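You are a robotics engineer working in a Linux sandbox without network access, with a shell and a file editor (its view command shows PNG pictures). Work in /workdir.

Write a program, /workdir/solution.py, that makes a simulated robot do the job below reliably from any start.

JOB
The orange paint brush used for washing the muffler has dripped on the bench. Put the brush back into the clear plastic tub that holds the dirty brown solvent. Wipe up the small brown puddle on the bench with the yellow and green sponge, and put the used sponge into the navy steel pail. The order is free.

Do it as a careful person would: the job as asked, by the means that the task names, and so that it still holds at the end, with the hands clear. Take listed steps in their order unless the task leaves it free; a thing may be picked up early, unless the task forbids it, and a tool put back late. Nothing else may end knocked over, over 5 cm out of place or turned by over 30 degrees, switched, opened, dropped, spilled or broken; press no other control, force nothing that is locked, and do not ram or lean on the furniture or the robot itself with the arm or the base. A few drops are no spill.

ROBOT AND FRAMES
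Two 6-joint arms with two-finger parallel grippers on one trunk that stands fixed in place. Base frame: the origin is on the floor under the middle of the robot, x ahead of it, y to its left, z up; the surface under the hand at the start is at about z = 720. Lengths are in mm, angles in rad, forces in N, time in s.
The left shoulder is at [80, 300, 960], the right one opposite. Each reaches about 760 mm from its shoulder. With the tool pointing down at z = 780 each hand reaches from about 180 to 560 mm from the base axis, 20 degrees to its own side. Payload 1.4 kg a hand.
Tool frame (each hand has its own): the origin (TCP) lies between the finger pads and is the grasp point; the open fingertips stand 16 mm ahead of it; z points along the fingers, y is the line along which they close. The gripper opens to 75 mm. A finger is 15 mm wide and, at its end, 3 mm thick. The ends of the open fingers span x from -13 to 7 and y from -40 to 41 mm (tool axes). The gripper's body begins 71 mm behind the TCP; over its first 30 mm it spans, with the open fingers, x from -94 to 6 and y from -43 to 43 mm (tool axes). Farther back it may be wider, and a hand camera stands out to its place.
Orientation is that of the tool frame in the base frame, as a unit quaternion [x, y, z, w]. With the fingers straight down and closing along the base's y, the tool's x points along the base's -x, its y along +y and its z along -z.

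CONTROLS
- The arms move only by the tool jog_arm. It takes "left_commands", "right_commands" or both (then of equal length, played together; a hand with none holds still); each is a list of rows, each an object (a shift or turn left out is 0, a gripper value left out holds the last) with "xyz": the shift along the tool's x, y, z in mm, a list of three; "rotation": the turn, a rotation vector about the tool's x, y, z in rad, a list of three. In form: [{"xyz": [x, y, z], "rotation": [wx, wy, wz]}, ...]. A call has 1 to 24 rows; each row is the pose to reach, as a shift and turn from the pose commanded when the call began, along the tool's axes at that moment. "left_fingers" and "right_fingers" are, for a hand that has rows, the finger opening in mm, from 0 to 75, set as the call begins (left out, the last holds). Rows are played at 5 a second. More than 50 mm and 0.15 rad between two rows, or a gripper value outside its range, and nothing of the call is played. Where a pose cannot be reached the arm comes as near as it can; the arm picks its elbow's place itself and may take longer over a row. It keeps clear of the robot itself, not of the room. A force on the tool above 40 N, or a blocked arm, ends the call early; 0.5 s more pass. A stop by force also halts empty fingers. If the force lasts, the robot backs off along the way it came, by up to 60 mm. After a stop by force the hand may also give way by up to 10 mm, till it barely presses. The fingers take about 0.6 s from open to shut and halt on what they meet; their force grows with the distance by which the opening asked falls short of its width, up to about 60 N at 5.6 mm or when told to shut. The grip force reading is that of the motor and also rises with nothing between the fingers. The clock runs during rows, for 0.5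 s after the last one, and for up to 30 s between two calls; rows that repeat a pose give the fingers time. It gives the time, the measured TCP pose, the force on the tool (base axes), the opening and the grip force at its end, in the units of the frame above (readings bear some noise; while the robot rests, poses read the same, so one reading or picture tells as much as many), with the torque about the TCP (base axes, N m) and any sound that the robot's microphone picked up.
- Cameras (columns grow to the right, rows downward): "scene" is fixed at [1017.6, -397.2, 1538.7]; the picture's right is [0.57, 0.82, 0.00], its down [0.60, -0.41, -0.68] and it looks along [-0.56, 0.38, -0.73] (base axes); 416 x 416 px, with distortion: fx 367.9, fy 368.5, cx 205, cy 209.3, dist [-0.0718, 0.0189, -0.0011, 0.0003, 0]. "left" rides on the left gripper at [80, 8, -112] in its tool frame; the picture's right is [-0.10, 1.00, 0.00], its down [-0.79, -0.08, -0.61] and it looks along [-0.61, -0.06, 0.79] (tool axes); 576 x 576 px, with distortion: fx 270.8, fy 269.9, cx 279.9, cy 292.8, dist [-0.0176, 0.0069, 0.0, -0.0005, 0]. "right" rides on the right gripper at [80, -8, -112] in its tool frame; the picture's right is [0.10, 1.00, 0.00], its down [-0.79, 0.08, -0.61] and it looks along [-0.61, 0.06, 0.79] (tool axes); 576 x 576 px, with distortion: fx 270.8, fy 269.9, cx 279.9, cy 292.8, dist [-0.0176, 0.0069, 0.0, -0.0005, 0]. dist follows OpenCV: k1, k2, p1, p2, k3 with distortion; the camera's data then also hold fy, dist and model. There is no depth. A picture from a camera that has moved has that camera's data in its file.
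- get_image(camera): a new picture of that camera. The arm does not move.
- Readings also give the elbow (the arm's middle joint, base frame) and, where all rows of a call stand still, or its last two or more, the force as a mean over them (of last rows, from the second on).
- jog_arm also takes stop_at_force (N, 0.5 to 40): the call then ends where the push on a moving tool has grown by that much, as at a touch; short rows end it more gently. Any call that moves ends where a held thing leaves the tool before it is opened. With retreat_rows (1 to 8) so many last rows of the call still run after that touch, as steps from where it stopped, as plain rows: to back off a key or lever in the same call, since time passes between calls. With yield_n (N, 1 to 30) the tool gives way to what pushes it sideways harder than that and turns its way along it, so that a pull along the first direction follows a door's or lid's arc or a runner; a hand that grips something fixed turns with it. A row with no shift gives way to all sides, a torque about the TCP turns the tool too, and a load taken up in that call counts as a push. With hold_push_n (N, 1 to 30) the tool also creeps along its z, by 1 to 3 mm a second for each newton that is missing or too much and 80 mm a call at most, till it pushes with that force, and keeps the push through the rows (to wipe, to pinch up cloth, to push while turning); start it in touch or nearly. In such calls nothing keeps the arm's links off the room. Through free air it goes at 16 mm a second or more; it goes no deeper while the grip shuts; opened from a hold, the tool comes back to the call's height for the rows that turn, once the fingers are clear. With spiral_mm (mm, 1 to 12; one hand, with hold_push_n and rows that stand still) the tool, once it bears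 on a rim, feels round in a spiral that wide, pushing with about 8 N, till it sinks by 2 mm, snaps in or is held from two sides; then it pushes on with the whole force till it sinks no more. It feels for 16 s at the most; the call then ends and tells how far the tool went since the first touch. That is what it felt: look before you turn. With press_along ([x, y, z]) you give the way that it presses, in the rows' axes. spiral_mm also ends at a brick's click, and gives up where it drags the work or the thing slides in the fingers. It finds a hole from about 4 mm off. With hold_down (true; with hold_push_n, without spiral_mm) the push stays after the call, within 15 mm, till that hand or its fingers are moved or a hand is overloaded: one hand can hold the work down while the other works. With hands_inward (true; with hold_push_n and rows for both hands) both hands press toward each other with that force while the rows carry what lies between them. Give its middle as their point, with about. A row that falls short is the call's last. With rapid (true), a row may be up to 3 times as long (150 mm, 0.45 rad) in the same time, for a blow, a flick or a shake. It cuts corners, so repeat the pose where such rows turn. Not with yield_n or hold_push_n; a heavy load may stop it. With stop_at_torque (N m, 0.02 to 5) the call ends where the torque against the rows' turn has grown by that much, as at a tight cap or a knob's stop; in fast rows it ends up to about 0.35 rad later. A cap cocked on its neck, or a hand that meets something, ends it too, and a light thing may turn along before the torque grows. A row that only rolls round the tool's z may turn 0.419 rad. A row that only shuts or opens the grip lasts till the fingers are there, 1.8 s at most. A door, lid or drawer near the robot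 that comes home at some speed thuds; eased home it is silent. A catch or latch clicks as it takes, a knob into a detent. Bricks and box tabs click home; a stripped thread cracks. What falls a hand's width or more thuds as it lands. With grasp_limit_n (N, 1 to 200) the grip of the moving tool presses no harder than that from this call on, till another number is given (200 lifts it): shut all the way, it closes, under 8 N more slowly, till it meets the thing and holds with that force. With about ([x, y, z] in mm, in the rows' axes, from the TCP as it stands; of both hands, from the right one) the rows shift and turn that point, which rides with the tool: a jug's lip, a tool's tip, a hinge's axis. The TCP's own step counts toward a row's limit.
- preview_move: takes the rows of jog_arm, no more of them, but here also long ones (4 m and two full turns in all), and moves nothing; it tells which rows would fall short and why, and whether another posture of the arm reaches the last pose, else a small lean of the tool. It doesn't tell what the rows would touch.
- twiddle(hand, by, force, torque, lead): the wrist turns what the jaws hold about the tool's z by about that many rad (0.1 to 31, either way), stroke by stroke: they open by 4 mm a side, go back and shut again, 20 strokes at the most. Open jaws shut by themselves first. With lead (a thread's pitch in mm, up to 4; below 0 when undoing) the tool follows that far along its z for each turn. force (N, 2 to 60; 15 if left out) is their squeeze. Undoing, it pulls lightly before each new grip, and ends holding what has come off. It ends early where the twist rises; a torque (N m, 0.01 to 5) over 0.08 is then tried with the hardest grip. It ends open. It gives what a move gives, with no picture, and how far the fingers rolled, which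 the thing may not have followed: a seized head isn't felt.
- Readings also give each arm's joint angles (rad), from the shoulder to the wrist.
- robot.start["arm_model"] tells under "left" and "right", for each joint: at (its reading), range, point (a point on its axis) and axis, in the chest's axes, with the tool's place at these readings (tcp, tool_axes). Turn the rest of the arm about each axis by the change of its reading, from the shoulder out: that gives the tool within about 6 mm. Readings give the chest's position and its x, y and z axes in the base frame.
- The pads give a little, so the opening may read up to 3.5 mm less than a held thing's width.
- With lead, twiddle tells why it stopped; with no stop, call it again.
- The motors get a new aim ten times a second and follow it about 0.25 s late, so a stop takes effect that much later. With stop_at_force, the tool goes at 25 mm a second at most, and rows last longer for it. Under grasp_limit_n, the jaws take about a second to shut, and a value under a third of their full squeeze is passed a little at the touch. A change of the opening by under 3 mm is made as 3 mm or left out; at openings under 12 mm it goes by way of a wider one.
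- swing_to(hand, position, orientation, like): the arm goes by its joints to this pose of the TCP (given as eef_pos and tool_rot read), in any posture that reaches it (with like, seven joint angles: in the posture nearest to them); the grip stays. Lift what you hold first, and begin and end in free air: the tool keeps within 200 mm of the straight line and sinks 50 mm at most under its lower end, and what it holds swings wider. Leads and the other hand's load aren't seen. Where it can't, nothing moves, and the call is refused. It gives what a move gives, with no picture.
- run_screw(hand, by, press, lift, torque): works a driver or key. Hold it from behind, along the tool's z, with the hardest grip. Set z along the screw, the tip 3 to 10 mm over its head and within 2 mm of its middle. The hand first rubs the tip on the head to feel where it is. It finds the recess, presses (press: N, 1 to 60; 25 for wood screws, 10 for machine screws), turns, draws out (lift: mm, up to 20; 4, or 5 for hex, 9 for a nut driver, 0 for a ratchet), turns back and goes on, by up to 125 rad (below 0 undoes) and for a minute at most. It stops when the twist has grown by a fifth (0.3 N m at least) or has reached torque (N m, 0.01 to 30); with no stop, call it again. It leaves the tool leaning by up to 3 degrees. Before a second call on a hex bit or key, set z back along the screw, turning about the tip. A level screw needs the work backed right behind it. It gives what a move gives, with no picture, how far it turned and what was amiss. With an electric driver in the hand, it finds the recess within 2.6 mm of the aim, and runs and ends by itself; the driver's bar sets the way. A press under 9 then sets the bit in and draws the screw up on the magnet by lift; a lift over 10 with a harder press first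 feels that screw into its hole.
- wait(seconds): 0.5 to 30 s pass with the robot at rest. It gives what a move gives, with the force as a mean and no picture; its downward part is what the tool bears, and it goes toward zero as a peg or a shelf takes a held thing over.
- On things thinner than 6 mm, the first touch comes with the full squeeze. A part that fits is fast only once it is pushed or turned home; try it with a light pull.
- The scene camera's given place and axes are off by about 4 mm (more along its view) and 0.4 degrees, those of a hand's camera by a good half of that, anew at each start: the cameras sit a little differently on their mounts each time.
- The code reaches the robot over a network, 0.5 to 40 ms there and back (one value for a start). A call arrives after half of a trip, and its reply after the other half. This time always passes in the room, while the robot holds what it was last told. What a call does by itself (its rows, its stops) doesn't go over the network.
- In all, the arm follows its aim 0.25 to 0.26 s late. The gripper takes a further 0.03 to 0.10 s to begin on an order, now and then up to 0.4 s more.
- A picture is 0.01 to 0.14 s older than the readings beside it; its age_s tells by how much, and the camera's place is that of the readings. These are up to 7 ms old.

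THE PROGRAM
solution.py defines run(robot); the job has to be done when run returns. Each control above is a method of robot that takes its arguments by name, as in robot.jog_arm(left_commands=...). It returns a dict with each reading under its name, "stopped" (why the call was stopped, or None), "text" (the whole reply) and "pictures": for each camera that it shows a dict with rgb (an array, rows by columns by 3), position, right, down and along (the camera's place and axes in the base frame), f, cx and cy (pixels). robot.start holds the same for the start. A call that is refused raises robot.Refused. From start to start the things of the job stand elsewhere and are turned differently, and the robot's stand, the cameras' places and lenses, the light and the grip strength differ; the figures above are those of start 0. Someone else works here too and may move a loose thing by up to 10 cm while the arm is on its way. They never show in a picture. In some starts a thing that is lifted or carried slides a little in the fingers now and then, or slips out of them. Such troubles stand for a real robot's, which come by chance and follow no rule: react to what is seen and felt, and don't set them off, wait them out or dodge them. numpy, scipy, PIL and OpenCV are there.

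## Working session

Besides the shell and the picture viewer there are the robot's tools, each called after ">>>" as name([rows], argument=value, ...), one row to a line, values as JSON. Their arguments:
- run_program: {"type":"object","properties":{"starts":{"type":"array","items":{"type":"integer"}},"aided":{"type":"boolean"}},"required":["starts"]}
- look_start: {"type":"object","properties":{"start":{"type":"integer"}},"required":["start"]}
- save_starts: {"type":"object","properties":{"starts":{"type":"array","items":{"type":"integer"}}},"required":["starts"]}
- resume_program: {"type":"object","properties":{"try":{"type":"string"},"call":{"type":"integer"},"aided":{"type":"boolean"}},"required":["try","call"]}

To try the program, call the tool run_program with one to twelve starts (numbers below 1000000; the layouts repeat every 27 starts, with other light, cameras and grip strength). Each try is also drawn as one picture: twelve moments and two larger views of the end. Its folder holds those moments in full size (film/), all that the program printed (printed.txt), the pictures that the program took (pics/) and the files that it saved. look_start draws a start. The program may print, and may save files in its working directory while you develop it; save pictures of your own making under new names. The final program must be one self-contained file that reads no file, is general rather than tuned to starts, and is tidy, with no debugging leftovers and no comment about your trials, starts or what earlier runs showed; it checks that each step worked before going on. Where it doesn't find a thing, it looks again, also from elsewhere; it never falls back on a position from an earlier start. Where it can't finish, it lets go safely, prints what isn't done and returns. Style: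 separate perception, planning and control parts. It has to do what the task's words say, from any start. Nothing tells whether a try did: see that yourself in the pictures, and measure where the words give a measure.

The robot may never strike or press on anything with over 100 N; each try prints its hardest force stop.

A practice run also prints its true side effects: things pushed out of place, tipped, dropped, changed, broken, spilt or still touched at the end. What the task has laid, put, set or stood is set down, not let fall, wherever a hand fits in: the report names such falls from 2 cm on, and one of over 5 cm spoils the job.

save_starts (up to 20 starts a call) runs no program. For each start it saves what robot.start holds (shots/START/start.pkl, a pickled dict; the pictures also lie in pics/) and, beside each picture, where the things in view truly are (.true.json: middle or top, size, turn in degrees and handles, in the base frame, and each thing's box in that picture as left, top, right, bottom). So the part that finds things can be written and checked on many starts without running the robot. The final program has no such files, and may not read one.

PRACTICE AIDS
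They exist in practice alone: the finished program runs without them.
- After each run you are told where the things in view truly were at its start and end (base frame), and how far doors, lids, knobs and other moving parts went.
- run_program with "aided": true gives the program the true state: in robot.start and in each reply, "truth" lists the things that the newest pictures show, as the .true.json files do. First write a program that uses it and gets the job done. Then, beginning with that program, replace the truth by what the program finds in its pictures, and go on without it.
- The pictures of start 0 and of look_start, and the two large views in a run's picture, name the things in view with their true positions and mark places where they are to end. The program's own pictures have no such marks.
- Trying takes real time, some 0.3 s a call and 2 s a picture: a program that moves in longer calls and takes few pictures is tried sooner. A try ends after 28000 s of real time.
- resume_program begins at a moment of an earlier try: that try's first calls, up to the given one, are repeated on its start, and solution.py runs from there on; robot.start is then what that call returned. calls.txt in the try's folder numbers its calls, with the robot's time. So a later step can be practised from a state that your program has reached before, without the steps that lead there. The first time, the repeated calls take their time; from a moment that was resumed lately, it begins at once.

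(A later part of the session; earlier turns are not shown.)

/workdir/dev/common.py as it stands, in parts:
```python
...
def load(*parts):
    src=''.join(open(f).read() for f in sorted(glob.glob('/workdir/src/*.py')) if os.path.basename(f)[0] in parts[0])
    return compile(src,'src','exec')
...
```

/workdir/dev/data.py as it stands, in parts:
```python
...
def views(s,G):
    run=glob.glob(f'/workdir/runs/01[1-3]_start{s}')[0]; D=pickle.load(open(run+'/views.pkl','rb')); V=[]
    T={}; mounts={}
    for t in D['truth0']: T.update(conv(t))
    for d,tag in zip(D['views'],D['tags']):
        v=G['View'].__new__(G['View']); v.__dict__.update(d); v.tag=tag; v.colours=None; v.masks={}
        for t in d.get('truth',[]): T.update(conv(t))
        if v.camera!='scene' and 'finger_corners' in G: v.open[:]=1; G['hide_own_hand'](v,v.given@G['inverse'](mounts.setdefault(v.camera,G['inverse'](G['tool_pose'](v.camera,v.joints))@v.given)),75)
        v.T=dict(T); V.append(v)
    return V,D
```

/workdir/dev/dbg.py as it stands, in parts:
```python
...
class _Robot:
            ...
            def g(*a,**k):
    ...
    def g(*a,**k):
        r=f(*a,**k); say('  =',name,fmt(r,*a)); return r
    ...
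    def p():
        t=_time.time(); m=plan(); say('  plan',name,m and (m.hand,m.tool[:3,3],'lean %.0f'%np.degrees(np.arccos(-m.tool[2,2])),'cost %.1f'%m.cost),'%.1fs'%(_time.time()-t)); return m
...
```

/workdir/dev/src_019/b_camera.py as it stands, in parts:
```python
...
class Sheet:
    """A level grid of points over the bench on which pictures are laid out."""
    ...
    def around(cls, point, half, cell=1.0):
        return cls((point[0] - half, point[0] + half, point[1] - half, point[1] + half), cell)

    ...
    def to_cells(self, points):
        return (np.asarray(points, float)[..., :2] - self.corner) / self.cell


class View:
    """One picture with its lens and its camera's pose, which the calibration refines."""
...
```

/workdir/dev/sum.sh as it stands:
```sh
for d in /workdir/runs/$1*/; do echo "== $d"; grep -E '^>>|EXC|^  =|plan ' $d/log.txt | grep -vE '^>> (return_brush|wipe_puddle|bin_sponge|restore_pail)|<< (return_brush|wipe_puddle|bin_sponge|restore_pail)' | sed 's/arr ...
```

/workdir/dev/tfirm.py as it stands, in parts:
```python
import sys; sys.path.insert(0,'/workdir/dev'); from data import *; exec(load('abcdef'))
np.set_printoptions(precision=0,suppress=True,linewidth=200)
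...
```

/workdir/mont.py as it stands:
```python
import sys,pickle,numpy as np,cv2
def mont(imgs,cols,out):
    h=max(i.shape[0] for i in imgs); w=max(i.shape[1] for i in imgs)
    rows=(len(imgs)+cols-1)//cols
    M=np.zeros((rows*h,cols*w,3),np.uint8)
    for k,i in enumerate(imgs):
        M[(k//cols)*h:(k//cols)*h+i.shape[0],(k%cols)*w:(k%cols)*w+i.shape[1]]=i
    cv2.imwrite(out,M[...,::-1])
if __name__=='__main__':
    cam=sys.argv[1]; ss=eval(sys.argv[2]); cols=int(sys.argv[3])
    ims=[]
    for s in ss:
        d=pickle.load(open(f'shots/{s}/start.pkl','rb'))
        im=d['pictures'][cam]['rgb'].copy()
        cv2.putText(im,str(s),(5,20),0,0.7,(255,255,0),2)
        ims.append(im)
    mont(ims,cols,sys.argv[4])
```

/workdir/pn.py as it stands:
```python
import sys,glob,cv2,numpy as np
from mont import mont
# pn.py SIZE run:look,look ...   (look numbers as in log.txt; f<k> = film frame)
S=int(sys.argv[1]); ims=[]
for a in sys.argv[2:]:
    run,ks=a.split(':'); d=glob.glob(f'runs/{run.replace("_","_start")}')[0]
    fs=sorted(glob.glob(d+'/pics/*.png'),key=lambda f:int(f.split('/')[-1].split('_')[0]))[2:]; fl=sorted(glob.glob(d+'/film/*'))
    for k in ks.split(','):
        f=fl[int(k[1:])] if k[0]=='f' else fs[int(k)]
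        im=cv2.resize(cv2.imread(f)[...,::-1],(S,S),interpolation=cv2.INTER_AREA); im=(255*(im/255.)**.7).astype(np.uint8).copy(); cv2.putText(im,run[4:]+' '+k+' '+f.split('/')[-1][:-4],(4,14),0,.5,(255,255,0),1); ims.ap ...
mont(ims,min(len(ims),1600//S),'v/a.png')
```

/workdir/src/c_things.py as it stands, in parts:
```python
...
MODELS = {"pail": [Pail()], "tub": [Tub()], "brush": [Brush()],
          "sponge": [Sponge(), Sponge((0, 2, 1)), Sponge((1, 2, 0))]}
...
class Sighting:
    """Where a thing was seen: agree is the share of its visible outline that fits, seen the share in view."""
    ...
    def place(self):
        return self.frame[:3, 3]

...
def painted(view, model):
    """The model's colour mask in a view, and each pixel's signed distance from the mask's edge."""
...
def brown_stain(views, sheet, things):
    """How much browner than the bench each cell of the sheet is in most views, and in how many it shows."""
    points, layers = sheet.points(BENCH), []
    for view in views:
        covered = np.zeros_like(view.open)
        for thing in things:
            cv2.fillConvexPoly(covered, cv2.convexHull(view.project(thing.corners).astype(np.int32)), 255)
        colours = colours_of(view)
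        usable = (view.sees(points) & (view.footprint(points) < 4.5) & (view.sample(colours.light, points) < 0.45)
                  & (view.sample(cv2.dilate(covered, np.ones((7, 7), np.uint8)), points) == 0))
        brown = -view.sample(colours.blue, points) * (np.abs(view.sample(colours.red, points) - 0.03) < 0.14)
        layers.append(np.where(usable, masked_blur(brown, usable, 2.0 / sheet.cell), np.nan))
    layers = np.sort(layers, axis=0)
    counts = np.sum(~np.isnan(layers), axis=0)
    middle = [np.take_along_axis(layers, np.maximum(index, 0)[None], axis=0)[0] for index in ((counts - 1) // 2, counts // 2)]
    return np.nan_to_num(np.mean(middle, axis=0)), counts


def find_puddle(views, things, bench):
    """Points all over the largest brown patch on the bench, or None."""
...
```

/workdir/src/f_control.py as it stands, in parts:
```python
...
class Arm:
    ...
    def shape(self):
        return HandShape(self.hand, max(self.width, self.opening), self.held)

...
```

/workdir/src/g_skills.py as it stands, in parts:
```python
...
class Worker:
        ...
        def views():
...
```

```bash
cd /workdir; awk 'NR%5==0' /tmp/mon.txt | head -12; dev/sum.sh 020 3000; python pn.py 530 020_150:f11 020_158:f11 020_139:f11 020_145:f11 020_157:f11 020_146:f11
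```

```text
== /workdir/runs/020_start139/
>> survey t0; = find_puddle 1697, [534.9, 43.2], [ 88., 100.];>> take brush t23; plan brush right, [ 481. , -217.9, 737. ], lean 0, cost 0.0; plan brush right, [ 490.6, -304.3, 737. ], lean nan, cost 0.0; plan brush right, [ 495.8, -302.6, 737. ], lean 0, cost 0.0;>> lay t48;<< lay EXC Setback the right arm stopped: stopped in row 8 right hand: the held thing left the tool; the commanded pose is now the measured one;>> take brush t55; plan brush right, [ 472.5, -271.1, 737. ], lean 0, cost 0.0;>> lay t67;>> take brush t82; plan brush left, [441.3, -45.1, 736.2], lean 10, cost 1.0;>> lean_brush t100; plan tub left, [477.4, 181.6, 778.1], lean 14, cost 0.0; = find_anyhow [497.3 188.5 762.3] y22 a0.90 s1.00 e2.7, pitch -18;>> drag_sponge t124; plan sponge left, [681. , 72.4, 755.5], lean 45, cost 0.0;>> take sponge t146; plan sponge left, [535.3, 99.8, 745.7], lean 15, cost 1.5; = wiping 1697 share 1.00 [88, 64, 64, 56];>> wipe t161; = puddle_remains 0;>> lay t229;>> move_pail t241; plan pail right, [ 748. , -154. , 859.4], lean 60, cost 0.0; plan pail right, [ 754.1, -147.8, 859.4], lean 60, cost 0.0;>> take sponge t271; plan sponge right, [442.6, -23.8, 751. ], lean 0, cost 0.0;>> lower_sponge t291; plan pail right, [ 545.9, -146.1, 929. ], lean 15, cost 6.2; = sponge_in_pail True;>> move_pail t327; plan pail right, [ 442.7, -216.5, 803. ], lean 50, cost 0.0;>> clear_hands t351;

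== /workdir/runs/020_start145/
>> survey t0; = find_puddle 1737, [533.9, 36.9], [ 88., 102.];>> take brush t23; plan brush right, [ 458.6, -202.1, 737. ], lean 0, cost 0.0;>> lay t38;>> take brush t52; plan brush left, [458.2, -39.8, 736.2], lean 10, cost 1.0;>> lean_brush t70; plan tub left, [480.2, 230.5, 778.1], lean 10, cost 0.0; plan tub left, [482.8, 230.6, 780. ], lean 18, cost 0.0; = find_anyhow [488.2 215. 762.7] y-76 a0.99 s1.00 e3.2, pitch -20;>> drag_sponge t92; plan sponge left, [672.5, 193.6, 758.8], lean 35, cost 0.0;>> take sponge t112; plan sponge left, [581.4, 295. , 749. ], lean 12, cost 6.0; = wiping 1737 share 1.00 [72, 64, 40];>> wipe t129; = puddle_remains None; = puddle_remains None; = puddle_remains 0;>> lay t214;>> move_pail t232; plan pail right, [ 697.5, -145.5, 850. ], lean 50, cost 0.0;>> take sponge t262; plan sponge right, [414.5, -19.4, 751. ], lean 0, cost 0.0;>> lower_sponge t281; plan pail right, [ 499.8, -146.6, 929.4], lean 7, cost 6.2; = sponge_in_pail True;>> move_pail t317; plan pail right, [ 409.4, -210.3, 803. ], lean 50, cost 0.0;>> clear_hands t340;

== /workdir/runs/020_start146/
>> survey t0; = find_puddle 1828, [423.7, 32.6], [ 90., 104.];>> take brush t23; plan brush right, [ 323.3, -147.6, 737. ], lean 0, cost 0.0;>> lay t40;>> take brush t58; plan brush left, [337.6, -47.1, 737. ], lean 0, cost 0.0;>> lean_brush t80; plan tub left, [374.1, 159.9, 775.5], lean 20, cost 0.0; = find_anyhow [389.7 167.9 763.9] y23 a0.97 s1.00 e2.8, pitch -18;>> take sponge t102; plan sponge left, [570.8, 84.2, 745. ], lean 20, cost 2.0; = wiping 1828 share 1.00 [80, 80, 64];>> wipe t118; = puddle_remains 0;>> lay t194;>> take sponge t209; plan sponge right, [351. , -56.5, 751. ], lean 0, cost 0.0;>> lower_sponge t231; plan pail right, [ 491.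 , -123.9, 929.4], lean 7, cost 6.4; = sponge_in_pail True;>> clear_hands t268;

== /workdir/runs/020_start150/
>> survey t0; = find_puddle 1769, [531.1, 40. ], [ 90., 100.];>> take brush t23; plan brush right, [ 482.6, -305.3, 737. ], lean 0, cost 0.0;>> lay t38;>> take brush t56; plan brush left, [441.5, -17.6, 737. ], lean 0, cost 0.0;>> lean_brush t75; plan tub left, [450.6, 210.5, 774.1], lean 20, cost 0.0; = find_anyhow [462.4 223.3 763.7] y54 a0.95 s1.00 e3.2, pitch -18;>> take sponge t99; plan sponge left, [617.5, 145.2, 745.1], lean 31, cost 5.0; = wiping 1769 share 1.00 [96, 72, 64, 64];>> wipe t116; = puddle_remains 42; = wiping 42 share 1.00 [64];>> wipe t198; = puddle_remains 36; = wiping 36 share 1.00 [64];>> wipe t227; = puddle_remains 16; = wiping 16 share 1.00 [64];>> wipe t256; = puddle_remains 30; = wiping 30 share 1.00 [64];>> wipe t285; = puddle_remains 16;>> lay t315;>> move_pail t327; plan pail right, [ 683.5, -109.5, 851.2], lean 45, cost 0.0;>> take sponge t356; plan sponge right, [431.8, 21.4, 751. ], lean 0, cost 0.0;>> lower_sponge t375; plan pail right, [ 491.7, -166.7, 923.8], lean 9, cost 7.7; = sponge_in_pail True;>> move_pail t404; plan pail right, [ 411.5, -190.2, 803. ], lean 50, cost 0.0;>> clear_hands t428;

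== /workdir/runs/020_start157/
>> survey t0; = find_puddle 1764, [485.2, 87.3], [ 88., 102.];>> take brush t23; plan brush left, [383.4, -46.4, 737. ], lean 0, cost 0.0;>> lean_brush t42; plan tub left, [443.5, 210.5, 776.7], lean 20, cost 0.0; = find_anyhow [446.4 225.9 762.6] y78 a0.92 s1.00 e3.7, pitch -19;>> take sponge t67; plan sponge left, [610. , 265.2, 745. ], lean 20, cost 2.0; = wiping 1764 share 0.99 [88, 64, 64, 32, 64];>> wipe t82; = puddle_remains 0;>> lay t178;>> move_pail t189; plan pail right, [ 613.5, -155.6, 854.4], lean 30, cost 0.0;>> take sponge t215; plan sponge right, [411.4, 26.9, 751. ], lean 0, cost 0.0;>> lower_sponge t234; plan pail right, [ 500.9, -142.5, 929. ], lean 7, cost 5.8; = sponge_in_pail True;>> move_pail t266; plan pail right, [ 413.5, -207.8, 803. ], lean 50, cost 0.0;>> clear_hands t286;

== /workdir/runs/020_start158/
>> survey t0; = find_puddle 1594, [528.1, -13.9], [86., 96.];>> take brush t24; plan brush right, [ 462.9, -209.2, 737. ], lean 0, cost 0.0;>> lay t38;>> take brush t49; plan brush left, [436. , -48.9, 737. ], lean 0, cost 0.0;>> lean_brush t68; plan tub left, [440.7, 205.3, 777.6], lean 23, cost 0.0;<< lean_brush EXC Setback the left arm stopped: stopped in row 4 left hand: the held thing left the tool; the commanded pose is now the measured one;>> take brush t73; plan brush left, [426. , -41.5, 736.2], lean 10, cost 1.0;<< take EXC Setback the left arm stopped: stopped in row 7 left hand: the held thing left the tool; the commanded pose is now the measured one;>> take brush t94; plan brush left, [419. , -45.4, 736.2], lean 10, cost 1.0;>> lean_brush t111; plan tub left, [444.4, 197.2, 777.5], lean 11, cost 0.0;<< lean_brush EXC Setback the left arm stopped: stopped in row 5 left hand: the held thing left the tool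; the commanded pose is now the measured one;>> take brush t124; plan brush left, [417.1, -34.8, 736.2], lean 10, cost 1.0;>> lean_brush t141; plan tub left, [444.2, 197.1, 777.3], lean 11, cost 0.0; = find_anyhow [459.4 200.8 762.1] y25 a0.92 s1.00 e3.0, pitch -19;>> drag_sponge t162; plan sponge left, [670.1, 7.6, 753.9], lean 50, cost 0.0;>> take sponge t185; plan sponge left, [538.5, 81.4, 744.2], lean 25, cost 2.5; = wiping 1594 share 1.00 [80, 72, 64];>> wipe t203; = puddle_remains 0;>> lay t263;>> move_pail t276; plan pail right, [ 713.4, -253.1, 850. ], lean 50, cost 0.0;>> take sponge t304; plan sponge right, [439.8, -24.6, 751. ], lean 0, cost 0.0;>> lower_sponge t324; plan pail right, [ 515. , -266.6, 924.2], lean 9, cost 7.4; = sponge_in_pail True;>> move_pail t355; plan pail right, [ 433.4, -274. , 803. ], lean 50, cost 0.0;>> clear_hands t379;
```

View /workdir/v/a.png

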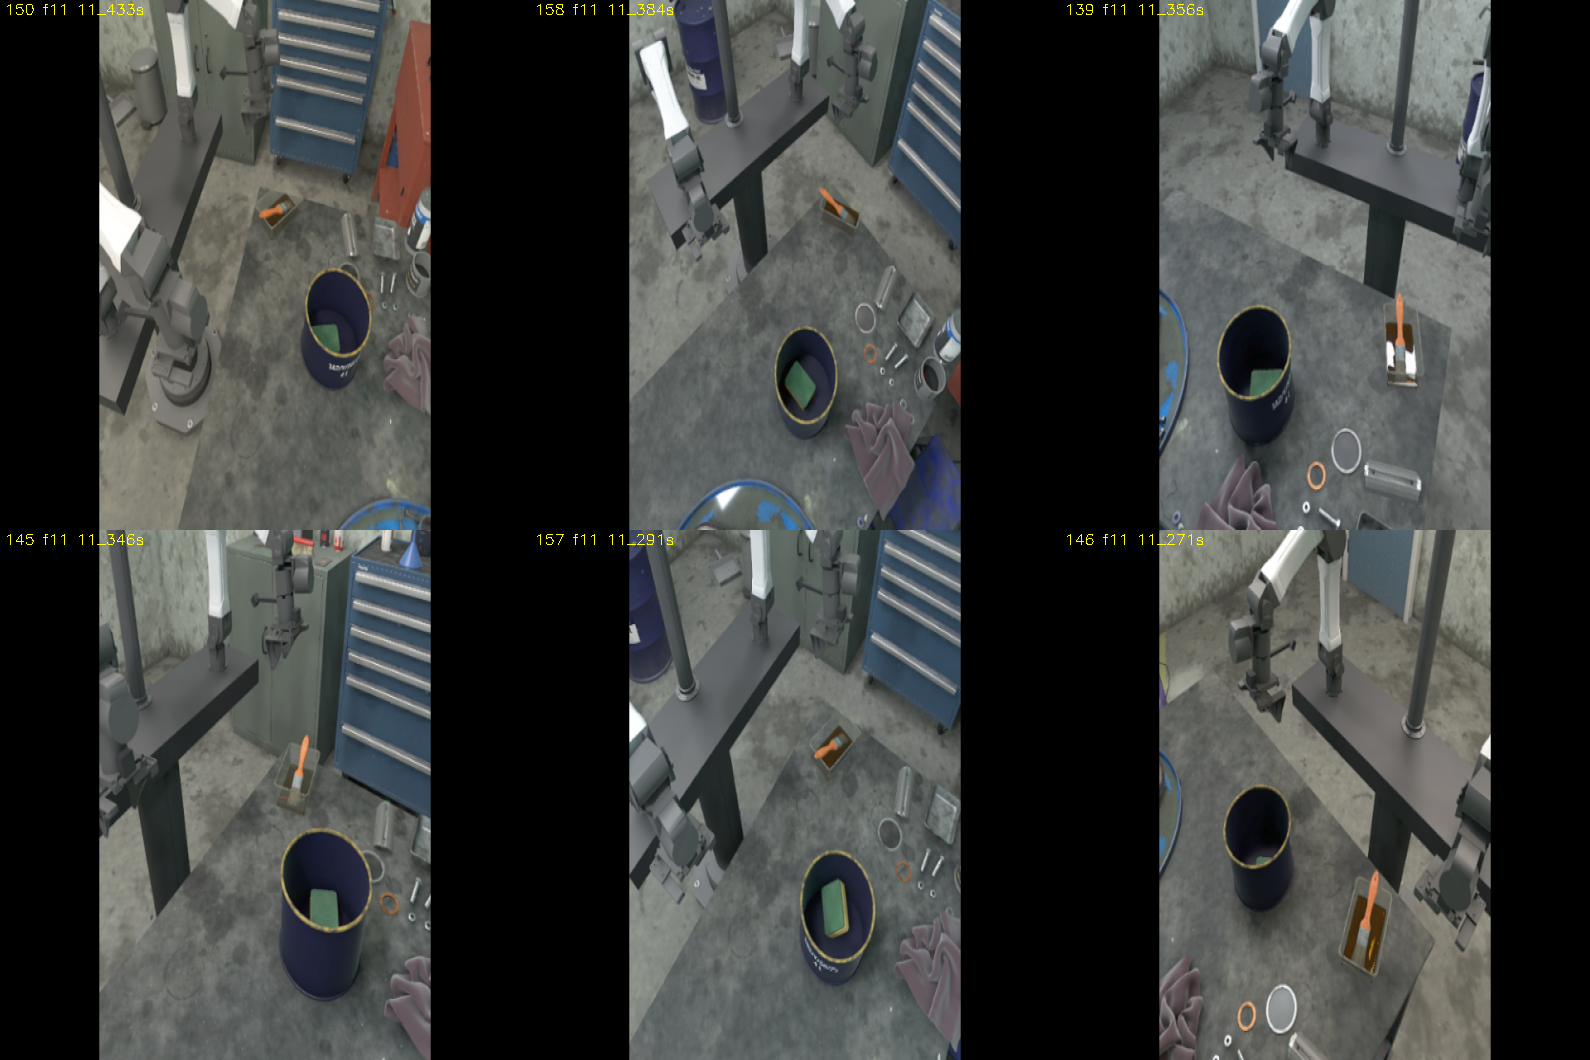

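```bash
cd /workdir && cat /tmp/mon.txt | head; ps aux | grep mon.sh | head -3; grep -nE "puddle_remains" -B8 runs/020_start150/log.txt | grep -E "LOOK|remains" | cut -c1-60
```

```text
nohup: failed to run command 'setsid': No such file or directory
agent      416  0.0  0.0   4320  2696 ?        S    18:23   0:00 grep mon.sh
179-  LOOK 44 scene R2.1/2.2 pail [728.5 -95.7 720. ] y85 a0
181-  LOOK 45 scene R2.1/2.1 pail [728.4 -95.7 720. ] y86 a0
183-  LOOK 46 left R2.5/3.4 pail [726.6 -94.2 720. ] y87 a0.
185:  = puddle_remains 42
213-  LOOK 53 scene R1.8/1.9 pail [728.3 -95.8 720. ] y74 a0
215-  LOOK 54 scene R2.2/2.2 pail [728.2 -95.7 720. ] y74 a0
217-  LOOK 55 left R2.4/3.3 pail [727.5 -94.5 720. ] y75 a0.
219:  = puddle_remains 36
247-  LOOK 62 scene R2.0/2.0 pail [728.1 -95.9 720. ] y80 a0
249-  LOOK 63 scene R1.8/1.9 pail [728.1 -96.  720. ] y80 a0
251-  LOOK 64 left R2.1/3.4 pail [725.4 -94.4 720. ] y80 a0.
253:  = puddle_remains 16
283-  LOOK 72 scene R1.9/2.0 pail [728.  -95.9 720. ] y80 a0
285-  LOOK 73 scene R1.8/1.8 pail [728.  -95.9 720. ] y80 a0
287-  LOOK 74 left R2.3/3.4 pail [725.3 -94.6 720. ] y146 a0
289:  = puddle_remains 30
319-  LOOK 82 scene R1.8/1.8 pail [727.8 -95.9 720. ] y68 a0
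321-  LOOK 83 scene R1.8/1.8 pail [727.9 -95.9 720. ] y86 a0
323-  LOOK 84 left R2.1/3.1 pail [725.5 -94.6 720. ] y87 a0.
325:  = puddle_remains 16
```

```bash
cd /workdir && grep -E "LOOK (4[0-6]|7[6-9]|8[0-9]) left" runs/020_start150/log.txt | cut -c1-30 | tr '\n' ';'; python pn.py 530 020_150:43,46,55,81,84,86
```

```text
  LOOK 43 left R2.5/3.4 pail [;  LOOK 46 left R2.5/3.4 pail [;  LOOK 77 left R2.3/3.3 ;  LOOK 81 left R2.2/3.3 pail [;  LOOK 84 left R2.1/3.1 pail [;  LOOK 86 left R2.1/3.1 ;  LOOK 87 left R2.3/3.3 sponge;
```

View /workdir/v/a.png

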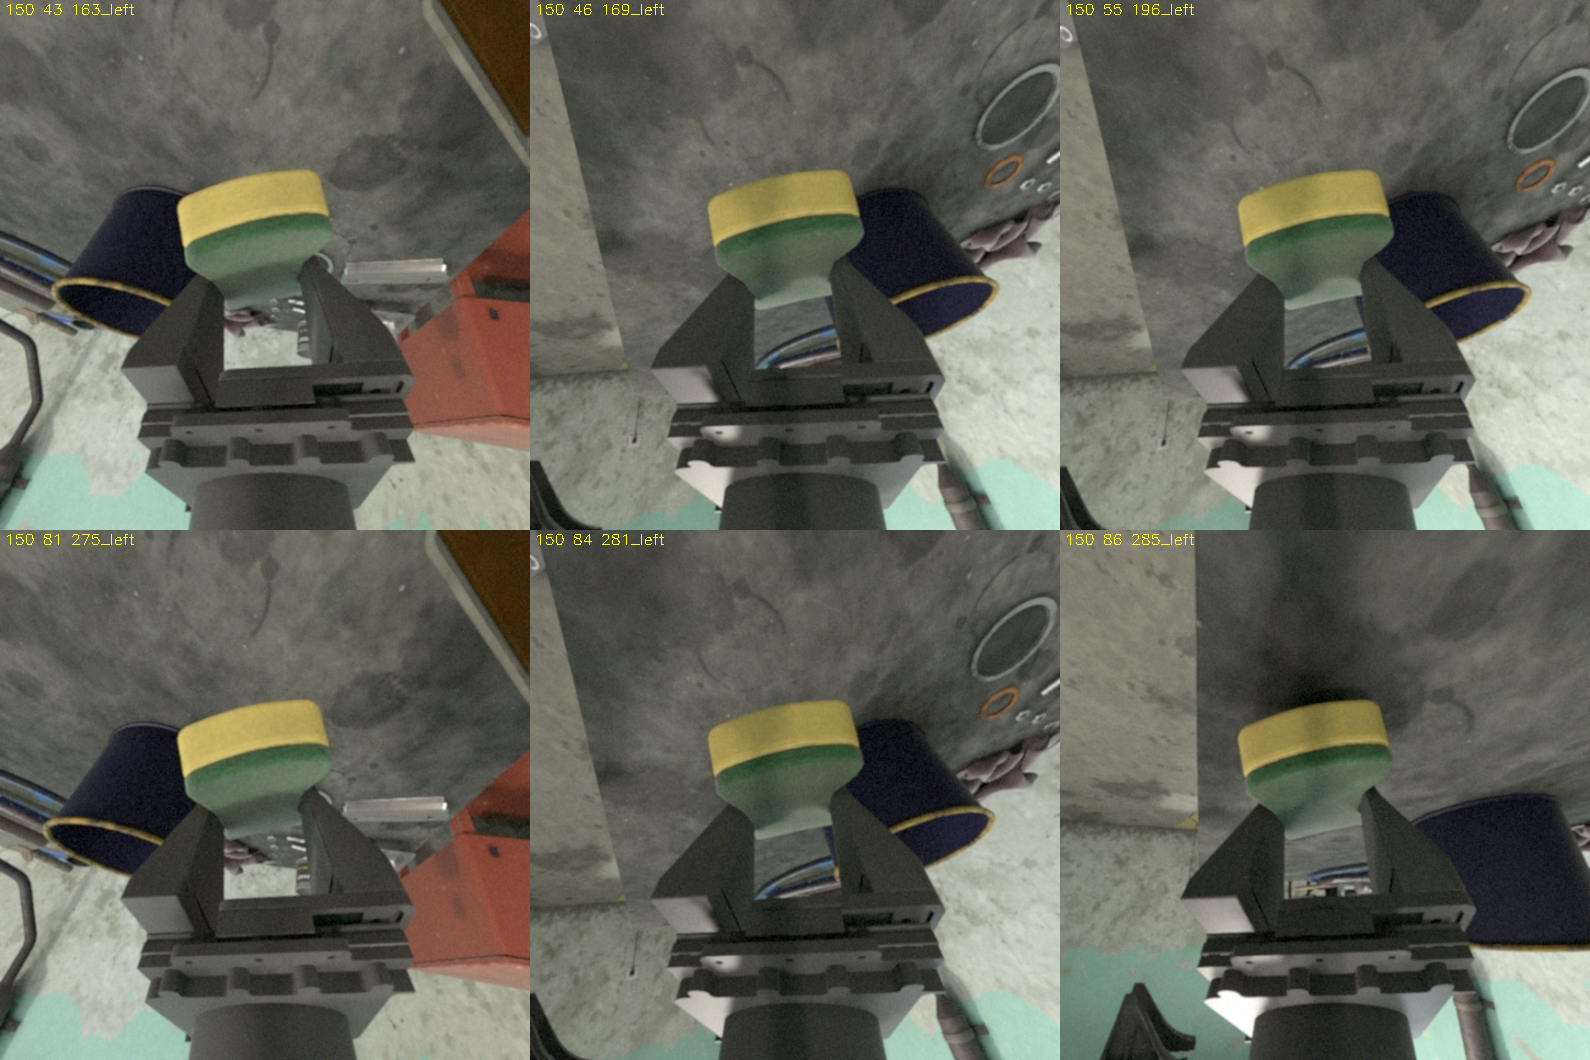

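```bash
cd /workdir && cat dev/common.py | head -30; cat > dev/runviews.py <<'E'
import sys; sys.path.insert(0,'/workdir/dev'); from data import *; exec(load('abcde'))
np.set_printoptions(precision=2,suppress=True,linewidth=200)
def run_views(run):
    d=glob.glob(f'/workdir/runs/{run.replace("_","_start")}')[0]
    fs=sorted(glob.glob(d+'/pics/*.png'),key=lambda f:int(f.split('/')[-1].split('_')[0])); D=pickle.load(open(d+'/views.pkl','rb')); V=[]
    for i,x in enumerate(D):
        f=fs[i] if i>2 else [g for g in fs[:3] if x['camera'] in g.split('/')[-1]][0]
        v=View.__new__(View); v.__dict__.update(x); v.rgb=np.ascontiguousarray(cv2.imread(f)[...,::-1]); v.open=np.unpackbits(x['open']).reshape(v.rgb.shape[:2]); v.colours=None; v.masks={}
        v.found={n:Sighting(MODELS[n][0],f) for n,f in v.found.items()}
        V.append(v)
    return V
def checks(run):
    d=glob.glob(f'/workdir/runs/{run.replace("_","_start")}')[0]; out=[]; L=[]
    import re
    for l in open(d+'/log.txt'):
        m=re.match(r'\s+LOOK (\d+) (left|right)',l)
        if m: L.append(int(m[1])+2)
        if l.startswith('>> wipe_puddle'): L=[]
        if '= puddle_remains' in l and 'None' not in l: out.append((L,l.split()[-1]))
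    return out
def survey_things(V):
    T={}
    for v in V[:9]:
        if v.camera!='scene': T.update(v.found)
    return T
def puddle_of(V):
    class B: margin=staticmethod(lambda p:np.where((p[:,0]>330)&(p[:,0]<650)&(np.abs(p[:,1])<200),9.,-9.))
    return find_puddle(V[:9],list(survey_things(V).values()),B)
E
cat > dev/vrem.py <<'E'
exec(open('/workdir/dev/runviews.py').read())
rows=[]
def col(b,c): 
    im=cv2.applyColorMap(np.clip((b+.05)/.35*255,0,255).astype(np.uint8),cv2.COLORMAP_TURBO); im[c==0]=0; return cv2.resize(im,(225,225),interpolation=cv2.INTER_NEAREST)
for run in sys.argv[1:]:
    V=run_views(run); T=survey_things(V); P=puddle_of(V); sh=Sheet.around(P.mean(0),90.,2.)
    b,c=brown_stain(V[:9],sh,list(T.values())); place=np.zeros(b.shape,bool); place[tuple(np.clip(np.round(sh.to_cells(P)).astype(int),0,len(b)-1).T[::-1])]=1
    print(run,'before',np.percentile(b[place],[5,50,95])); row=[col(b,c)]
    for L,n in checks(run)[:6]:
        a,c=brown_stain([V[i] for i in L],sh,[T['tub'],T['pail']]); print('   ',L,n,'after',np.percentile(a[place&(c>0)],[5,50,95,100]).round(3)); row.append(col(a,c))
    while len(row)<7: row.append(row[0]*0)
    cv2.putText(row[0],run,(3,14),0,.5,(255,255,255),1); rows.append(np.hstack(row))
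cv2.imwrite('/workdir/v/a.png',np.vstack(rows))
E
OMP_NUM_THREADS=1 python dev/vrem.py 020_150 019_123 020_145 020_157 017_116
```

```text
import sys,pickle,time,json,glob,os
def load(*parts):
    src=''.join(open(f).read() for f in sorted(glob.glob('/workdir/src/*.py')) if os.path.basename(f)[0] in parts[0])
    return compile(src,'src','exec')
def truth(s):
    import numpy as np, math
    T={}
    for t in json.load(open(f'/workdir/shots/{s%27}/pics/000_scene.true.json'))['things']: T.update(conv(t))
    return T
def conv(t):
    import numpy as np, math
    n=t['name']; c=t['centre']
    def fp(y):
        M=np.eye(4); M[:2,:2]=[[math.cos(y),-math.sin(y)],[math.sin(y),math.cos(y)]]; M[:3,3]=[c[0],c[1],720]; return M
    if n=='sponge':
        k=np.array(t['corners'])[:,:2]; e=[k[1]-k[0]+k[2]-k[3],k[2]-k[1]+k[3]-k[0]]; e=max(e,key=np.linalg.norm); return {'sponge':fp(math.atan2(e[1],e[0]))}
    if 'brush' in n: return {'brush':fp(math.radians(t['yaw']))}
    if 'tub' in n: return {'tub':fp(math.radians(t['yaw']+90))}
    if 'pail' in n: return {'pail':fp(0)}
    return {}
020_150 before [0.07 0.16 0.18]
    [45, 48, 51] 42 after [0.01 0.03 0.04 0.05]
    [54, 57, 60] 36 after [0.02 0.03 0.04 0.05]
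    [63, 66, 69] 16 after [0.01 0.02 0.04 0.04]
    [73, 76, 79] 30 after [0.01 0.02 0.03 0.05]
    [83, 86, 88, 89, 90, 91, 92, 96, 97, 98, 101, 102, 103, 105, 106, 108] 16 after [0.   0.02 0.03 0.04]
019_123 before [0.07 0.15 0.18]
    [40, 41, 42, 43, 44] 617 after [0.   0.03 0.14 0.16]
    [50, 51, 52, 53, 54] 370 after [0.02 0.03 0.12 0.14]
    [59, 60, 61, 62, 63] 87 after [0.02 0.03 0.1  0.14]
    [68, 69] 83 after [0.01 0.03 0.1  0.48]
    [70, 71] 81 after [0.01 0.03 0.1  0.47]
    [72, 73, 74, 75, 76, 80, 81, 82, 86, 87, 88, 90, 91, 93] 85 after [0.01 0.02 0.08 0.13]
020_145 before [0.07 0.14 0.17]
    [40, 41, 42, 43, 44, 45, 46, 47, 48, 52, 53, 54, 57, 58, 59, 61, 63, 65] 0 after [0.   0.01 0.02 0.03]
020_157 before [0.07 0.15 0.17]
    [27, 28, 29, 30, 31, 32, 33, 36, 37, 38, 41, 42, 43, 45, 46, 48] 0 after [0.01 0.02 0.03 0.04]
017_116 before [0.07 0.14 0.16]
    [53, 54, 57, 58, 59] 133 after [-0.01  0.01  0.1   0.12]
    [76, 77, 78, 79, 80, 83, 84, 85, 88, 89, 90, 92, 94, 96] 0 after [-0.    0.01  0.02  0.02]
```

View /workdir/v/a.png

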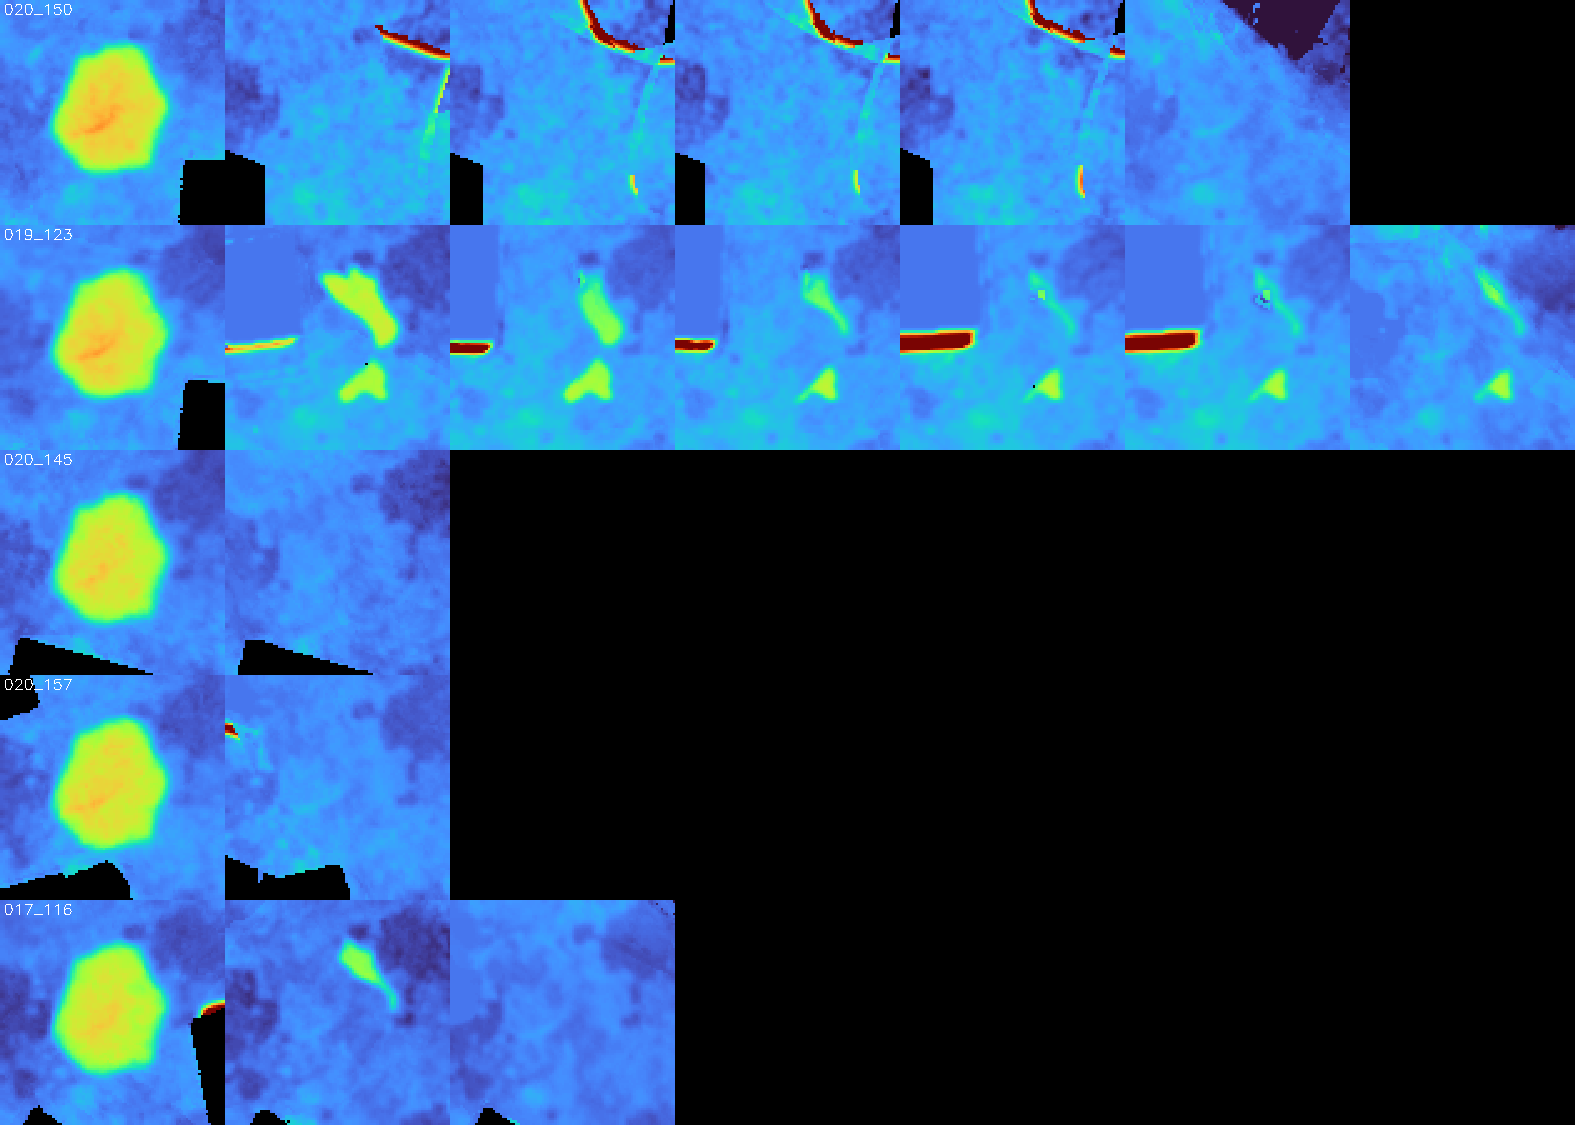

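```bash
cd /workdir && python - <<'E'
def sub(f,a,b):
    s=open(f).read(); assert s.count(a)==1,(f,a,s.count(a)); open(f,'w').write(s.replace(a,b))
sub('src/c_things.py','''        covered = np.zeros_like(view.open)
        for thing in things:''','''        covered = cv2.dilate(painted(view, MODELS["sponge"][0])[0] * 255, np.ones((7, 7), np.uint8))
        for thing in things:''')
E
OMP_NUM_THREADS=1 python dev/vrem.py 020_150 019_123 020_145 020_157 017_116 | cut -c1-150; cat dev/tlow.py; cat dev/tpud.py; grep -A22 ">> lower_sponge" runs/020_start157/log.txt | cut -c1-260
```

```text
020_150 before [0.07 0.16 0.18]
    [45, 48, 51] 42 after [0.01 0.03 0.04 0.05]
    [54, 57, 60] 36 after [0.02 0.03 0.04 0.05]
    [63, 66, 69] 16 after [0.01 0.02 0.04 0.04]
    [73, 76, 79] 30 after [0.01 0.02 0.03 0.05]
    [83, 86, 88, 89, 90, 91, 92, 96, 97, 98, 101, 102, 103, 105, 106, 108] 16 after [0.   0.01 0.03 0.04]
019_123 before [0.07 0.15 0.18]
    [40, 41, 42, 43, 44] 617 after [0.01 0.04 0.14 0.15]
    [50, 51, 52, 53, 54] 370 after [0.02 0.03 0.12 0.14]
    [59, 60, 61, 62, 63] 87 after [0.02 0.03 0.1  0.14]
    [68, 69] 83 after [0.02 0.03 0.07 0.14]
    [70, 71] 81 after [0.01 0.03 0.07 0.14]
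    [72, 73, 74, 75, 76, 80, 81, 82, 86, 87, 88, 90, 91, 93] 85 after [0.01 0.02 0.09 0.13]
020_145 before [0.07 0.14 0.17]
    [40, 41, 42, 43, 44, 45, 46, 47, 48, 52, 53, 54, 57, 58, 59, 61, 63, 65] 0 after [0.   0.01 0.02 0.03]
020_157 before [0.07 0.15 0.17]
    [27, 28, 29, 30, 31, 32, 33, 36, 37, 38, 41, 42, 43, 45, 46, 48] 0 after [0.01 0.02 0.03 0.04]
017_116 before [0.07 0.14 0.16]
    [53, 54, 57, 58, 59] 133 after [-0.01  0.01  0.1   0.12]
    [76, 77, 78, 79, 80, 83, 84, 85, 88, 89, 90, 92, 94, 96] 0 after [-0.    0.01  0.02  0.02]
exec(open('/workdir/dev/scenes.py').read())
for s in range(108,135,2):
    S=after_brush(scene_of(s)); Sp=S.things.pop('sponge'); P=S.things['pail']; p=first(pail_places('right',S)); S2=S.imagine(P.model,pose(p))
    g=first(wiping_grasps('left',Sighting(Sp.model,flat_pose(400,250,0,736)),Scene())) 
    t=plan_resting('left',g.held,S,lambda f:sponge_for_pail('right',Sighting(Sp.model,f),S2,GENTLE_FALL) is not None,[Drum(pose(p))])
    if t is None: print(s,'none'); continue
    f=t@g.held.frame; g2=sponge_for_pail('right',Sighting(Sp.model,f),S2,GENTLE_FALL); m=plan_lowering('right',g2.held,S2)
    b=m.path[-1]; sh=HandShape('right',75,g2.held)
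    print(s,p,f[:2,3],'fall %.0f'%m.cost,'lean %.0f'%np.degrees(np.arccos(-b[2,2])),'roll %.0f'%np.degrees(solve_joints('right',b)[0][5]),'clear %.1f'%clearance(sh.whole(solve_joints('right',b)[0]),[Drum(pose(p),True)]),'load %.1f'%clearance(moved(b,sh.load),[Drum(pose(p),True)]),flush=True)
import sys; sys.path.insert(0,'/workdir/dev'); from data import *; exec(load('abcd'))
from mont import mont
ims=[]
for s in range(108,135):
    V,D=views(s,globals())
    class C: pass
    C.views=[V[i] for i in D['cal']]; C.pairs=D['pairs']
    W=[v for v in V if v.tag in('scene','homeL','homeR','l0','l1','l2','r0','r1','r2')]
    things=[]
    for n in MODELS:
        F=[find_on_bench(n,v) for v in W]; F=[f for f in F if f]; things.append(min(F,key=lambda f:f.error))
    t=time.time(); B=BenchOutline(C); P=find_puddle(W,things,B); t=time.time()-t
    c=[t for t in D['truth0'] if 'shield' in t['name']]; c=np.array(c[0]['centre'][:2])-(252,203) if c else np.zeros(2)
    xs=np.arange(200,450.); e=[xs[B.margin(np.c_[xs,np.full(250,y)])>0][:1] for y in (-250,-100,0,100)]
    print(s,None if P is None else (len(P)*4,(P.mean(0)-c).round(),np.ptp(P,axis=0)),'edge',np.concatenate(e)-(c[0]-163),'%.1f'%t)
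    sh=Sheet.around(c,100,1.0); b,n=brown_stain(W,sh,things); im=np.repeat(np.clip(80+b*900,0,255).astype(np.uint8)[...,None],3,2); im[n<2]=(0,0,90)
    if P is not None: cv2.polylines(im,[cv2.convexHull(sh.to_cells(P).astype(np.int32))],True,(255,0,0),1)
    ims.append(im)
mont(ims,7,'v/a.png')
>> lower_sponge t234
  plan pail ('right', array([ 500.9, -142.5,  929. ]), 'lean 7', 'cost 5.8') 0.2s
    r t236.2 close_in>close_in>travel>swing n4 R19.2 pos [429.6  45.5 822.1] err [-3.5 -2.5 -8.2] F [-0.4, -0.4, -1.6] w 36.7 g 6.1  
  LOOK 37 scene R2.0/2.1 pail [ 534.3 -176.   720. ] y3 a1.00 s1.00 e3.8 d[5.3 6. ] | tub [450.9 245.3 720. ] y77 a0.77 s0.67 e7.5 d[0.9 2.3]
    r t237.8 close_in>close_in>travel>swing n5 R13.5 pos [458.3  68.2 877.7] err [-2.3 -1.7 -9.5] F [3.2, 2.0, -1.5] w 36.7 g 6.8  
  LOOK 38 scene R1.8/1.8 pail [ 534.3 -176.   720. ] y3 a1.00 s1.00 e3.8 d[5.3 6. ]
    r t243.0 close_in>close_in>travel>swing n23 R42.3 pos [ 453.9 -157.8  984.4] err [0.1 1.5 5.3] F [-0.3, 0.1, 0.9] w 36.7 g 6.5  
  LOOK 39 right R2.3/3.3 pail [ 535.1 -175.5  720. ] y4 a1.00 s0.48 e2.4 d[6.1 6.5]
      held sponge [-26.7   0.   12.9] pitch 0.5 load [ 473.2 -174.8  970.7] truth {'centre': [467.0, -178.0, 967.0]}
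    r t245.5 close_in>close_in>travel>swing n5 R21.7 pos [ 500.3 -142.5  931.7] err [-2.1 -1.4  2.6] F [-7.2, -1.9, -2.2] w 36.7 g 6.2  
  LOOK 40 right R2.4/3.5 pail [ 535.7 -175.   720. ] y59 a1.00 s0.60 e1.9 d[6.7 7. ]
      held sponge [-26.7   0.   12.9] pitch 0.5 load [ 519.4 -159.5  917.3] truth {'centre': [513.0, -165.0, 913.0]}
    r t248.0 g>lower_sponge>follow>slide n5 R19.7 pos [ 504.7 -141.1  909.7] err [-0.2 -1.9  4. ] F [-7.4, -1.6, -1.7] w 36.7 g 6.2  
    r t249.3 g>lower_sponge>follow>slide n4 R11.2 pos [ 504.8 -140.5  890.2] err [ 1.9 -1.8  6.8] F [0.5, -1.4, 1.2] w 36.7 g 6.6  
    r t251.3 g>lower_sponge>follow>slide n7 R15.2 pos [ 501.8 -140.   844.5] err [ 1.4 -1.   5.3] F [0.5, -0.6, 0.2] w 36.7 g 6.3  
    r t253.2 g>lower_sponge>follow>slide n7 R16.8 pos [ 502.2 -140.2  806.1] err [ 1.5 -0.4  7.2] F [-2.1, -0.5, 1.7] w 36.7 g 6.1  
    r t255.1 g>lower_sponge>follow>slide n7 R16.0 pos [ 503.2 -139.9  762.7] err [2.6 0.5 7.7] F [-1.8, -0.2, 0.9] w 36.7 g 6.1  
    r t256.4 g>lower_sponge>open_to>fingers n3 R9.9 pos [ 502.4 -140.3  758.8] err [1.8 0.1 3.7] F [0.9, -0.2, 0.9] w 74.7 g 0.1  
    r t261.5 bin_sponge>g>lower_sponge>slide n23 R24.4 pos [ 501.9 -140.9  922.7] err [-0.4  0.1 -6.8] F [1.4, -0.3, -0.7] w 74.7 g 0.0  
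    r t263.2 g>lower_sponge>rise>slide n6 R4.6 pos [ 458.1 -155.1  971.1] err [ 2.8  2.9 -3.4] F [5.6, 2.3, 0.7] w 74.7 g 0.1  
<< bin_sponge False
>> bin_sponge t263
    r t265.9 views_of>view_from>travel>swing n11 R6.7 pos [ 499.9 -185.3  921.3] err [-0.  -0.9 -4.7] F [-1.5, -1.0, -0.7] w 74.7 g 0.1  
```

View /workdir/v/a.png

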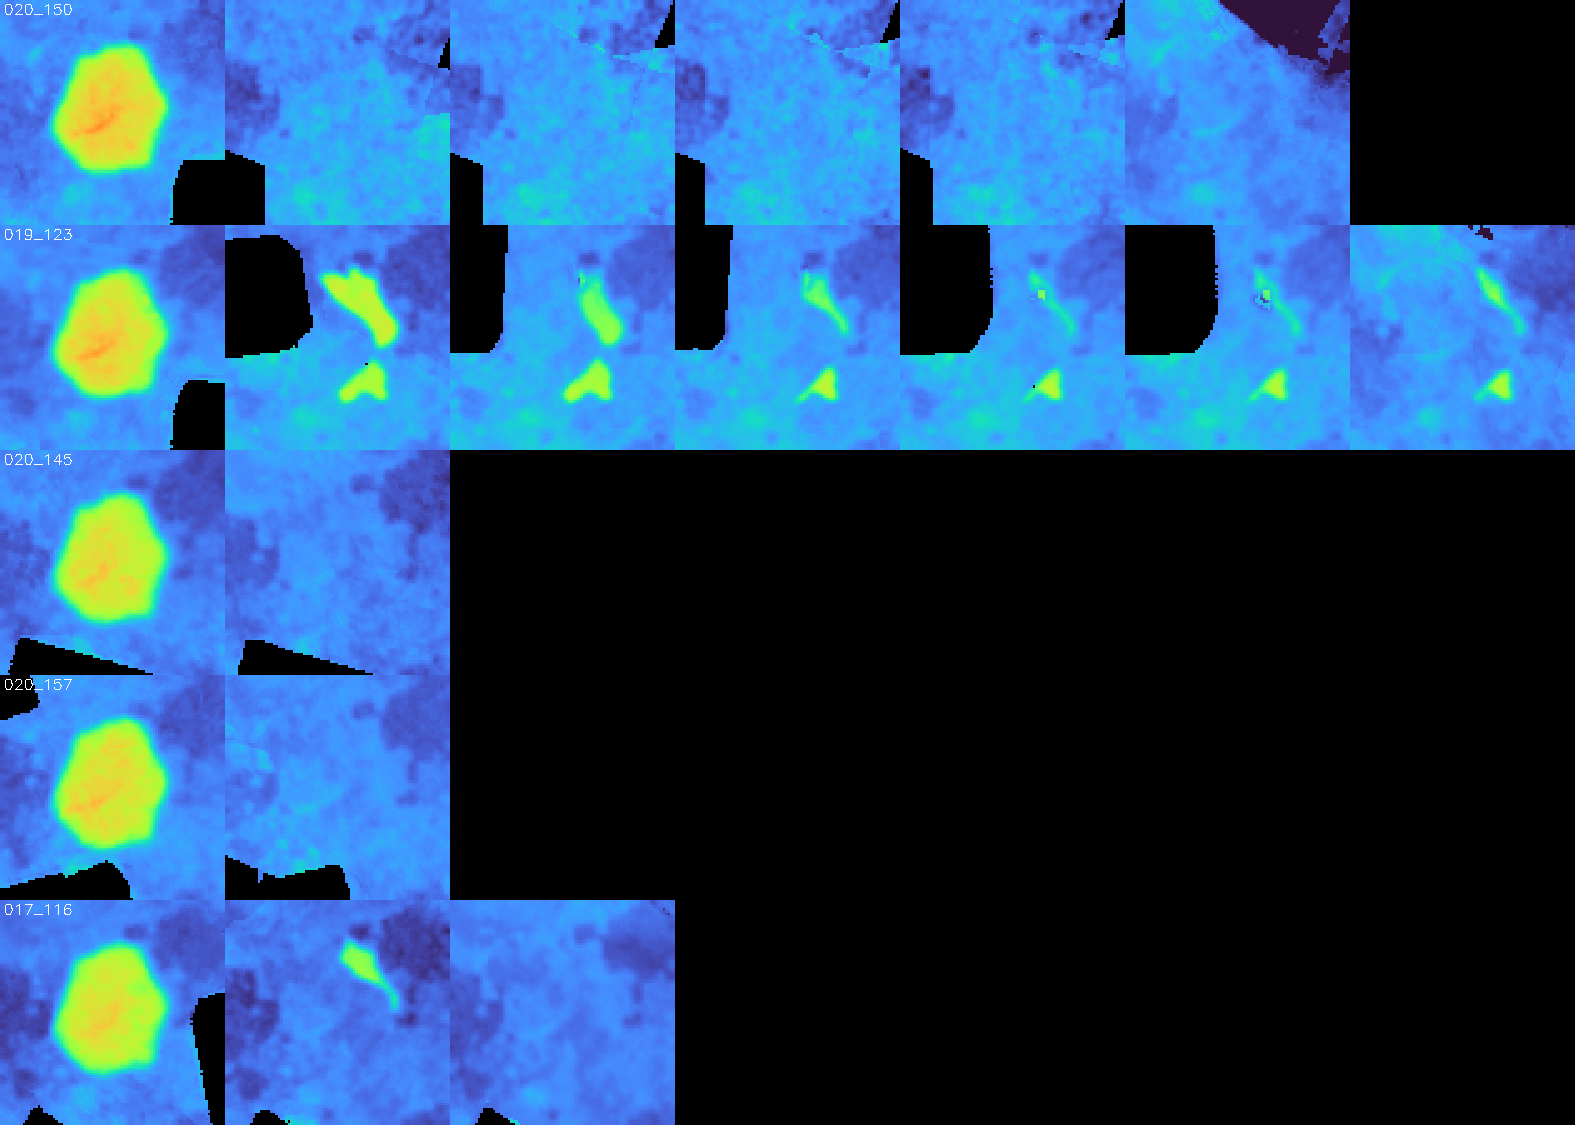

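```bash
cd /workdir && for r in 157 145 146 150 139 158; do grep -B3 "sponge_in_pail" runs/020_start$r/log.txt | grep LOOK | cut -c1-20; done; python pn.py 530 020_157:39,40,41,f9,f10,f11
```

```text
  LOOK 41 right R3.1
  LOOK 57 right R2.7
  LOOK 72 right R1.6
  LOOK 101 right R1.
  LOOK 55 right R2.4
  LOOK 57 right R2.5
```

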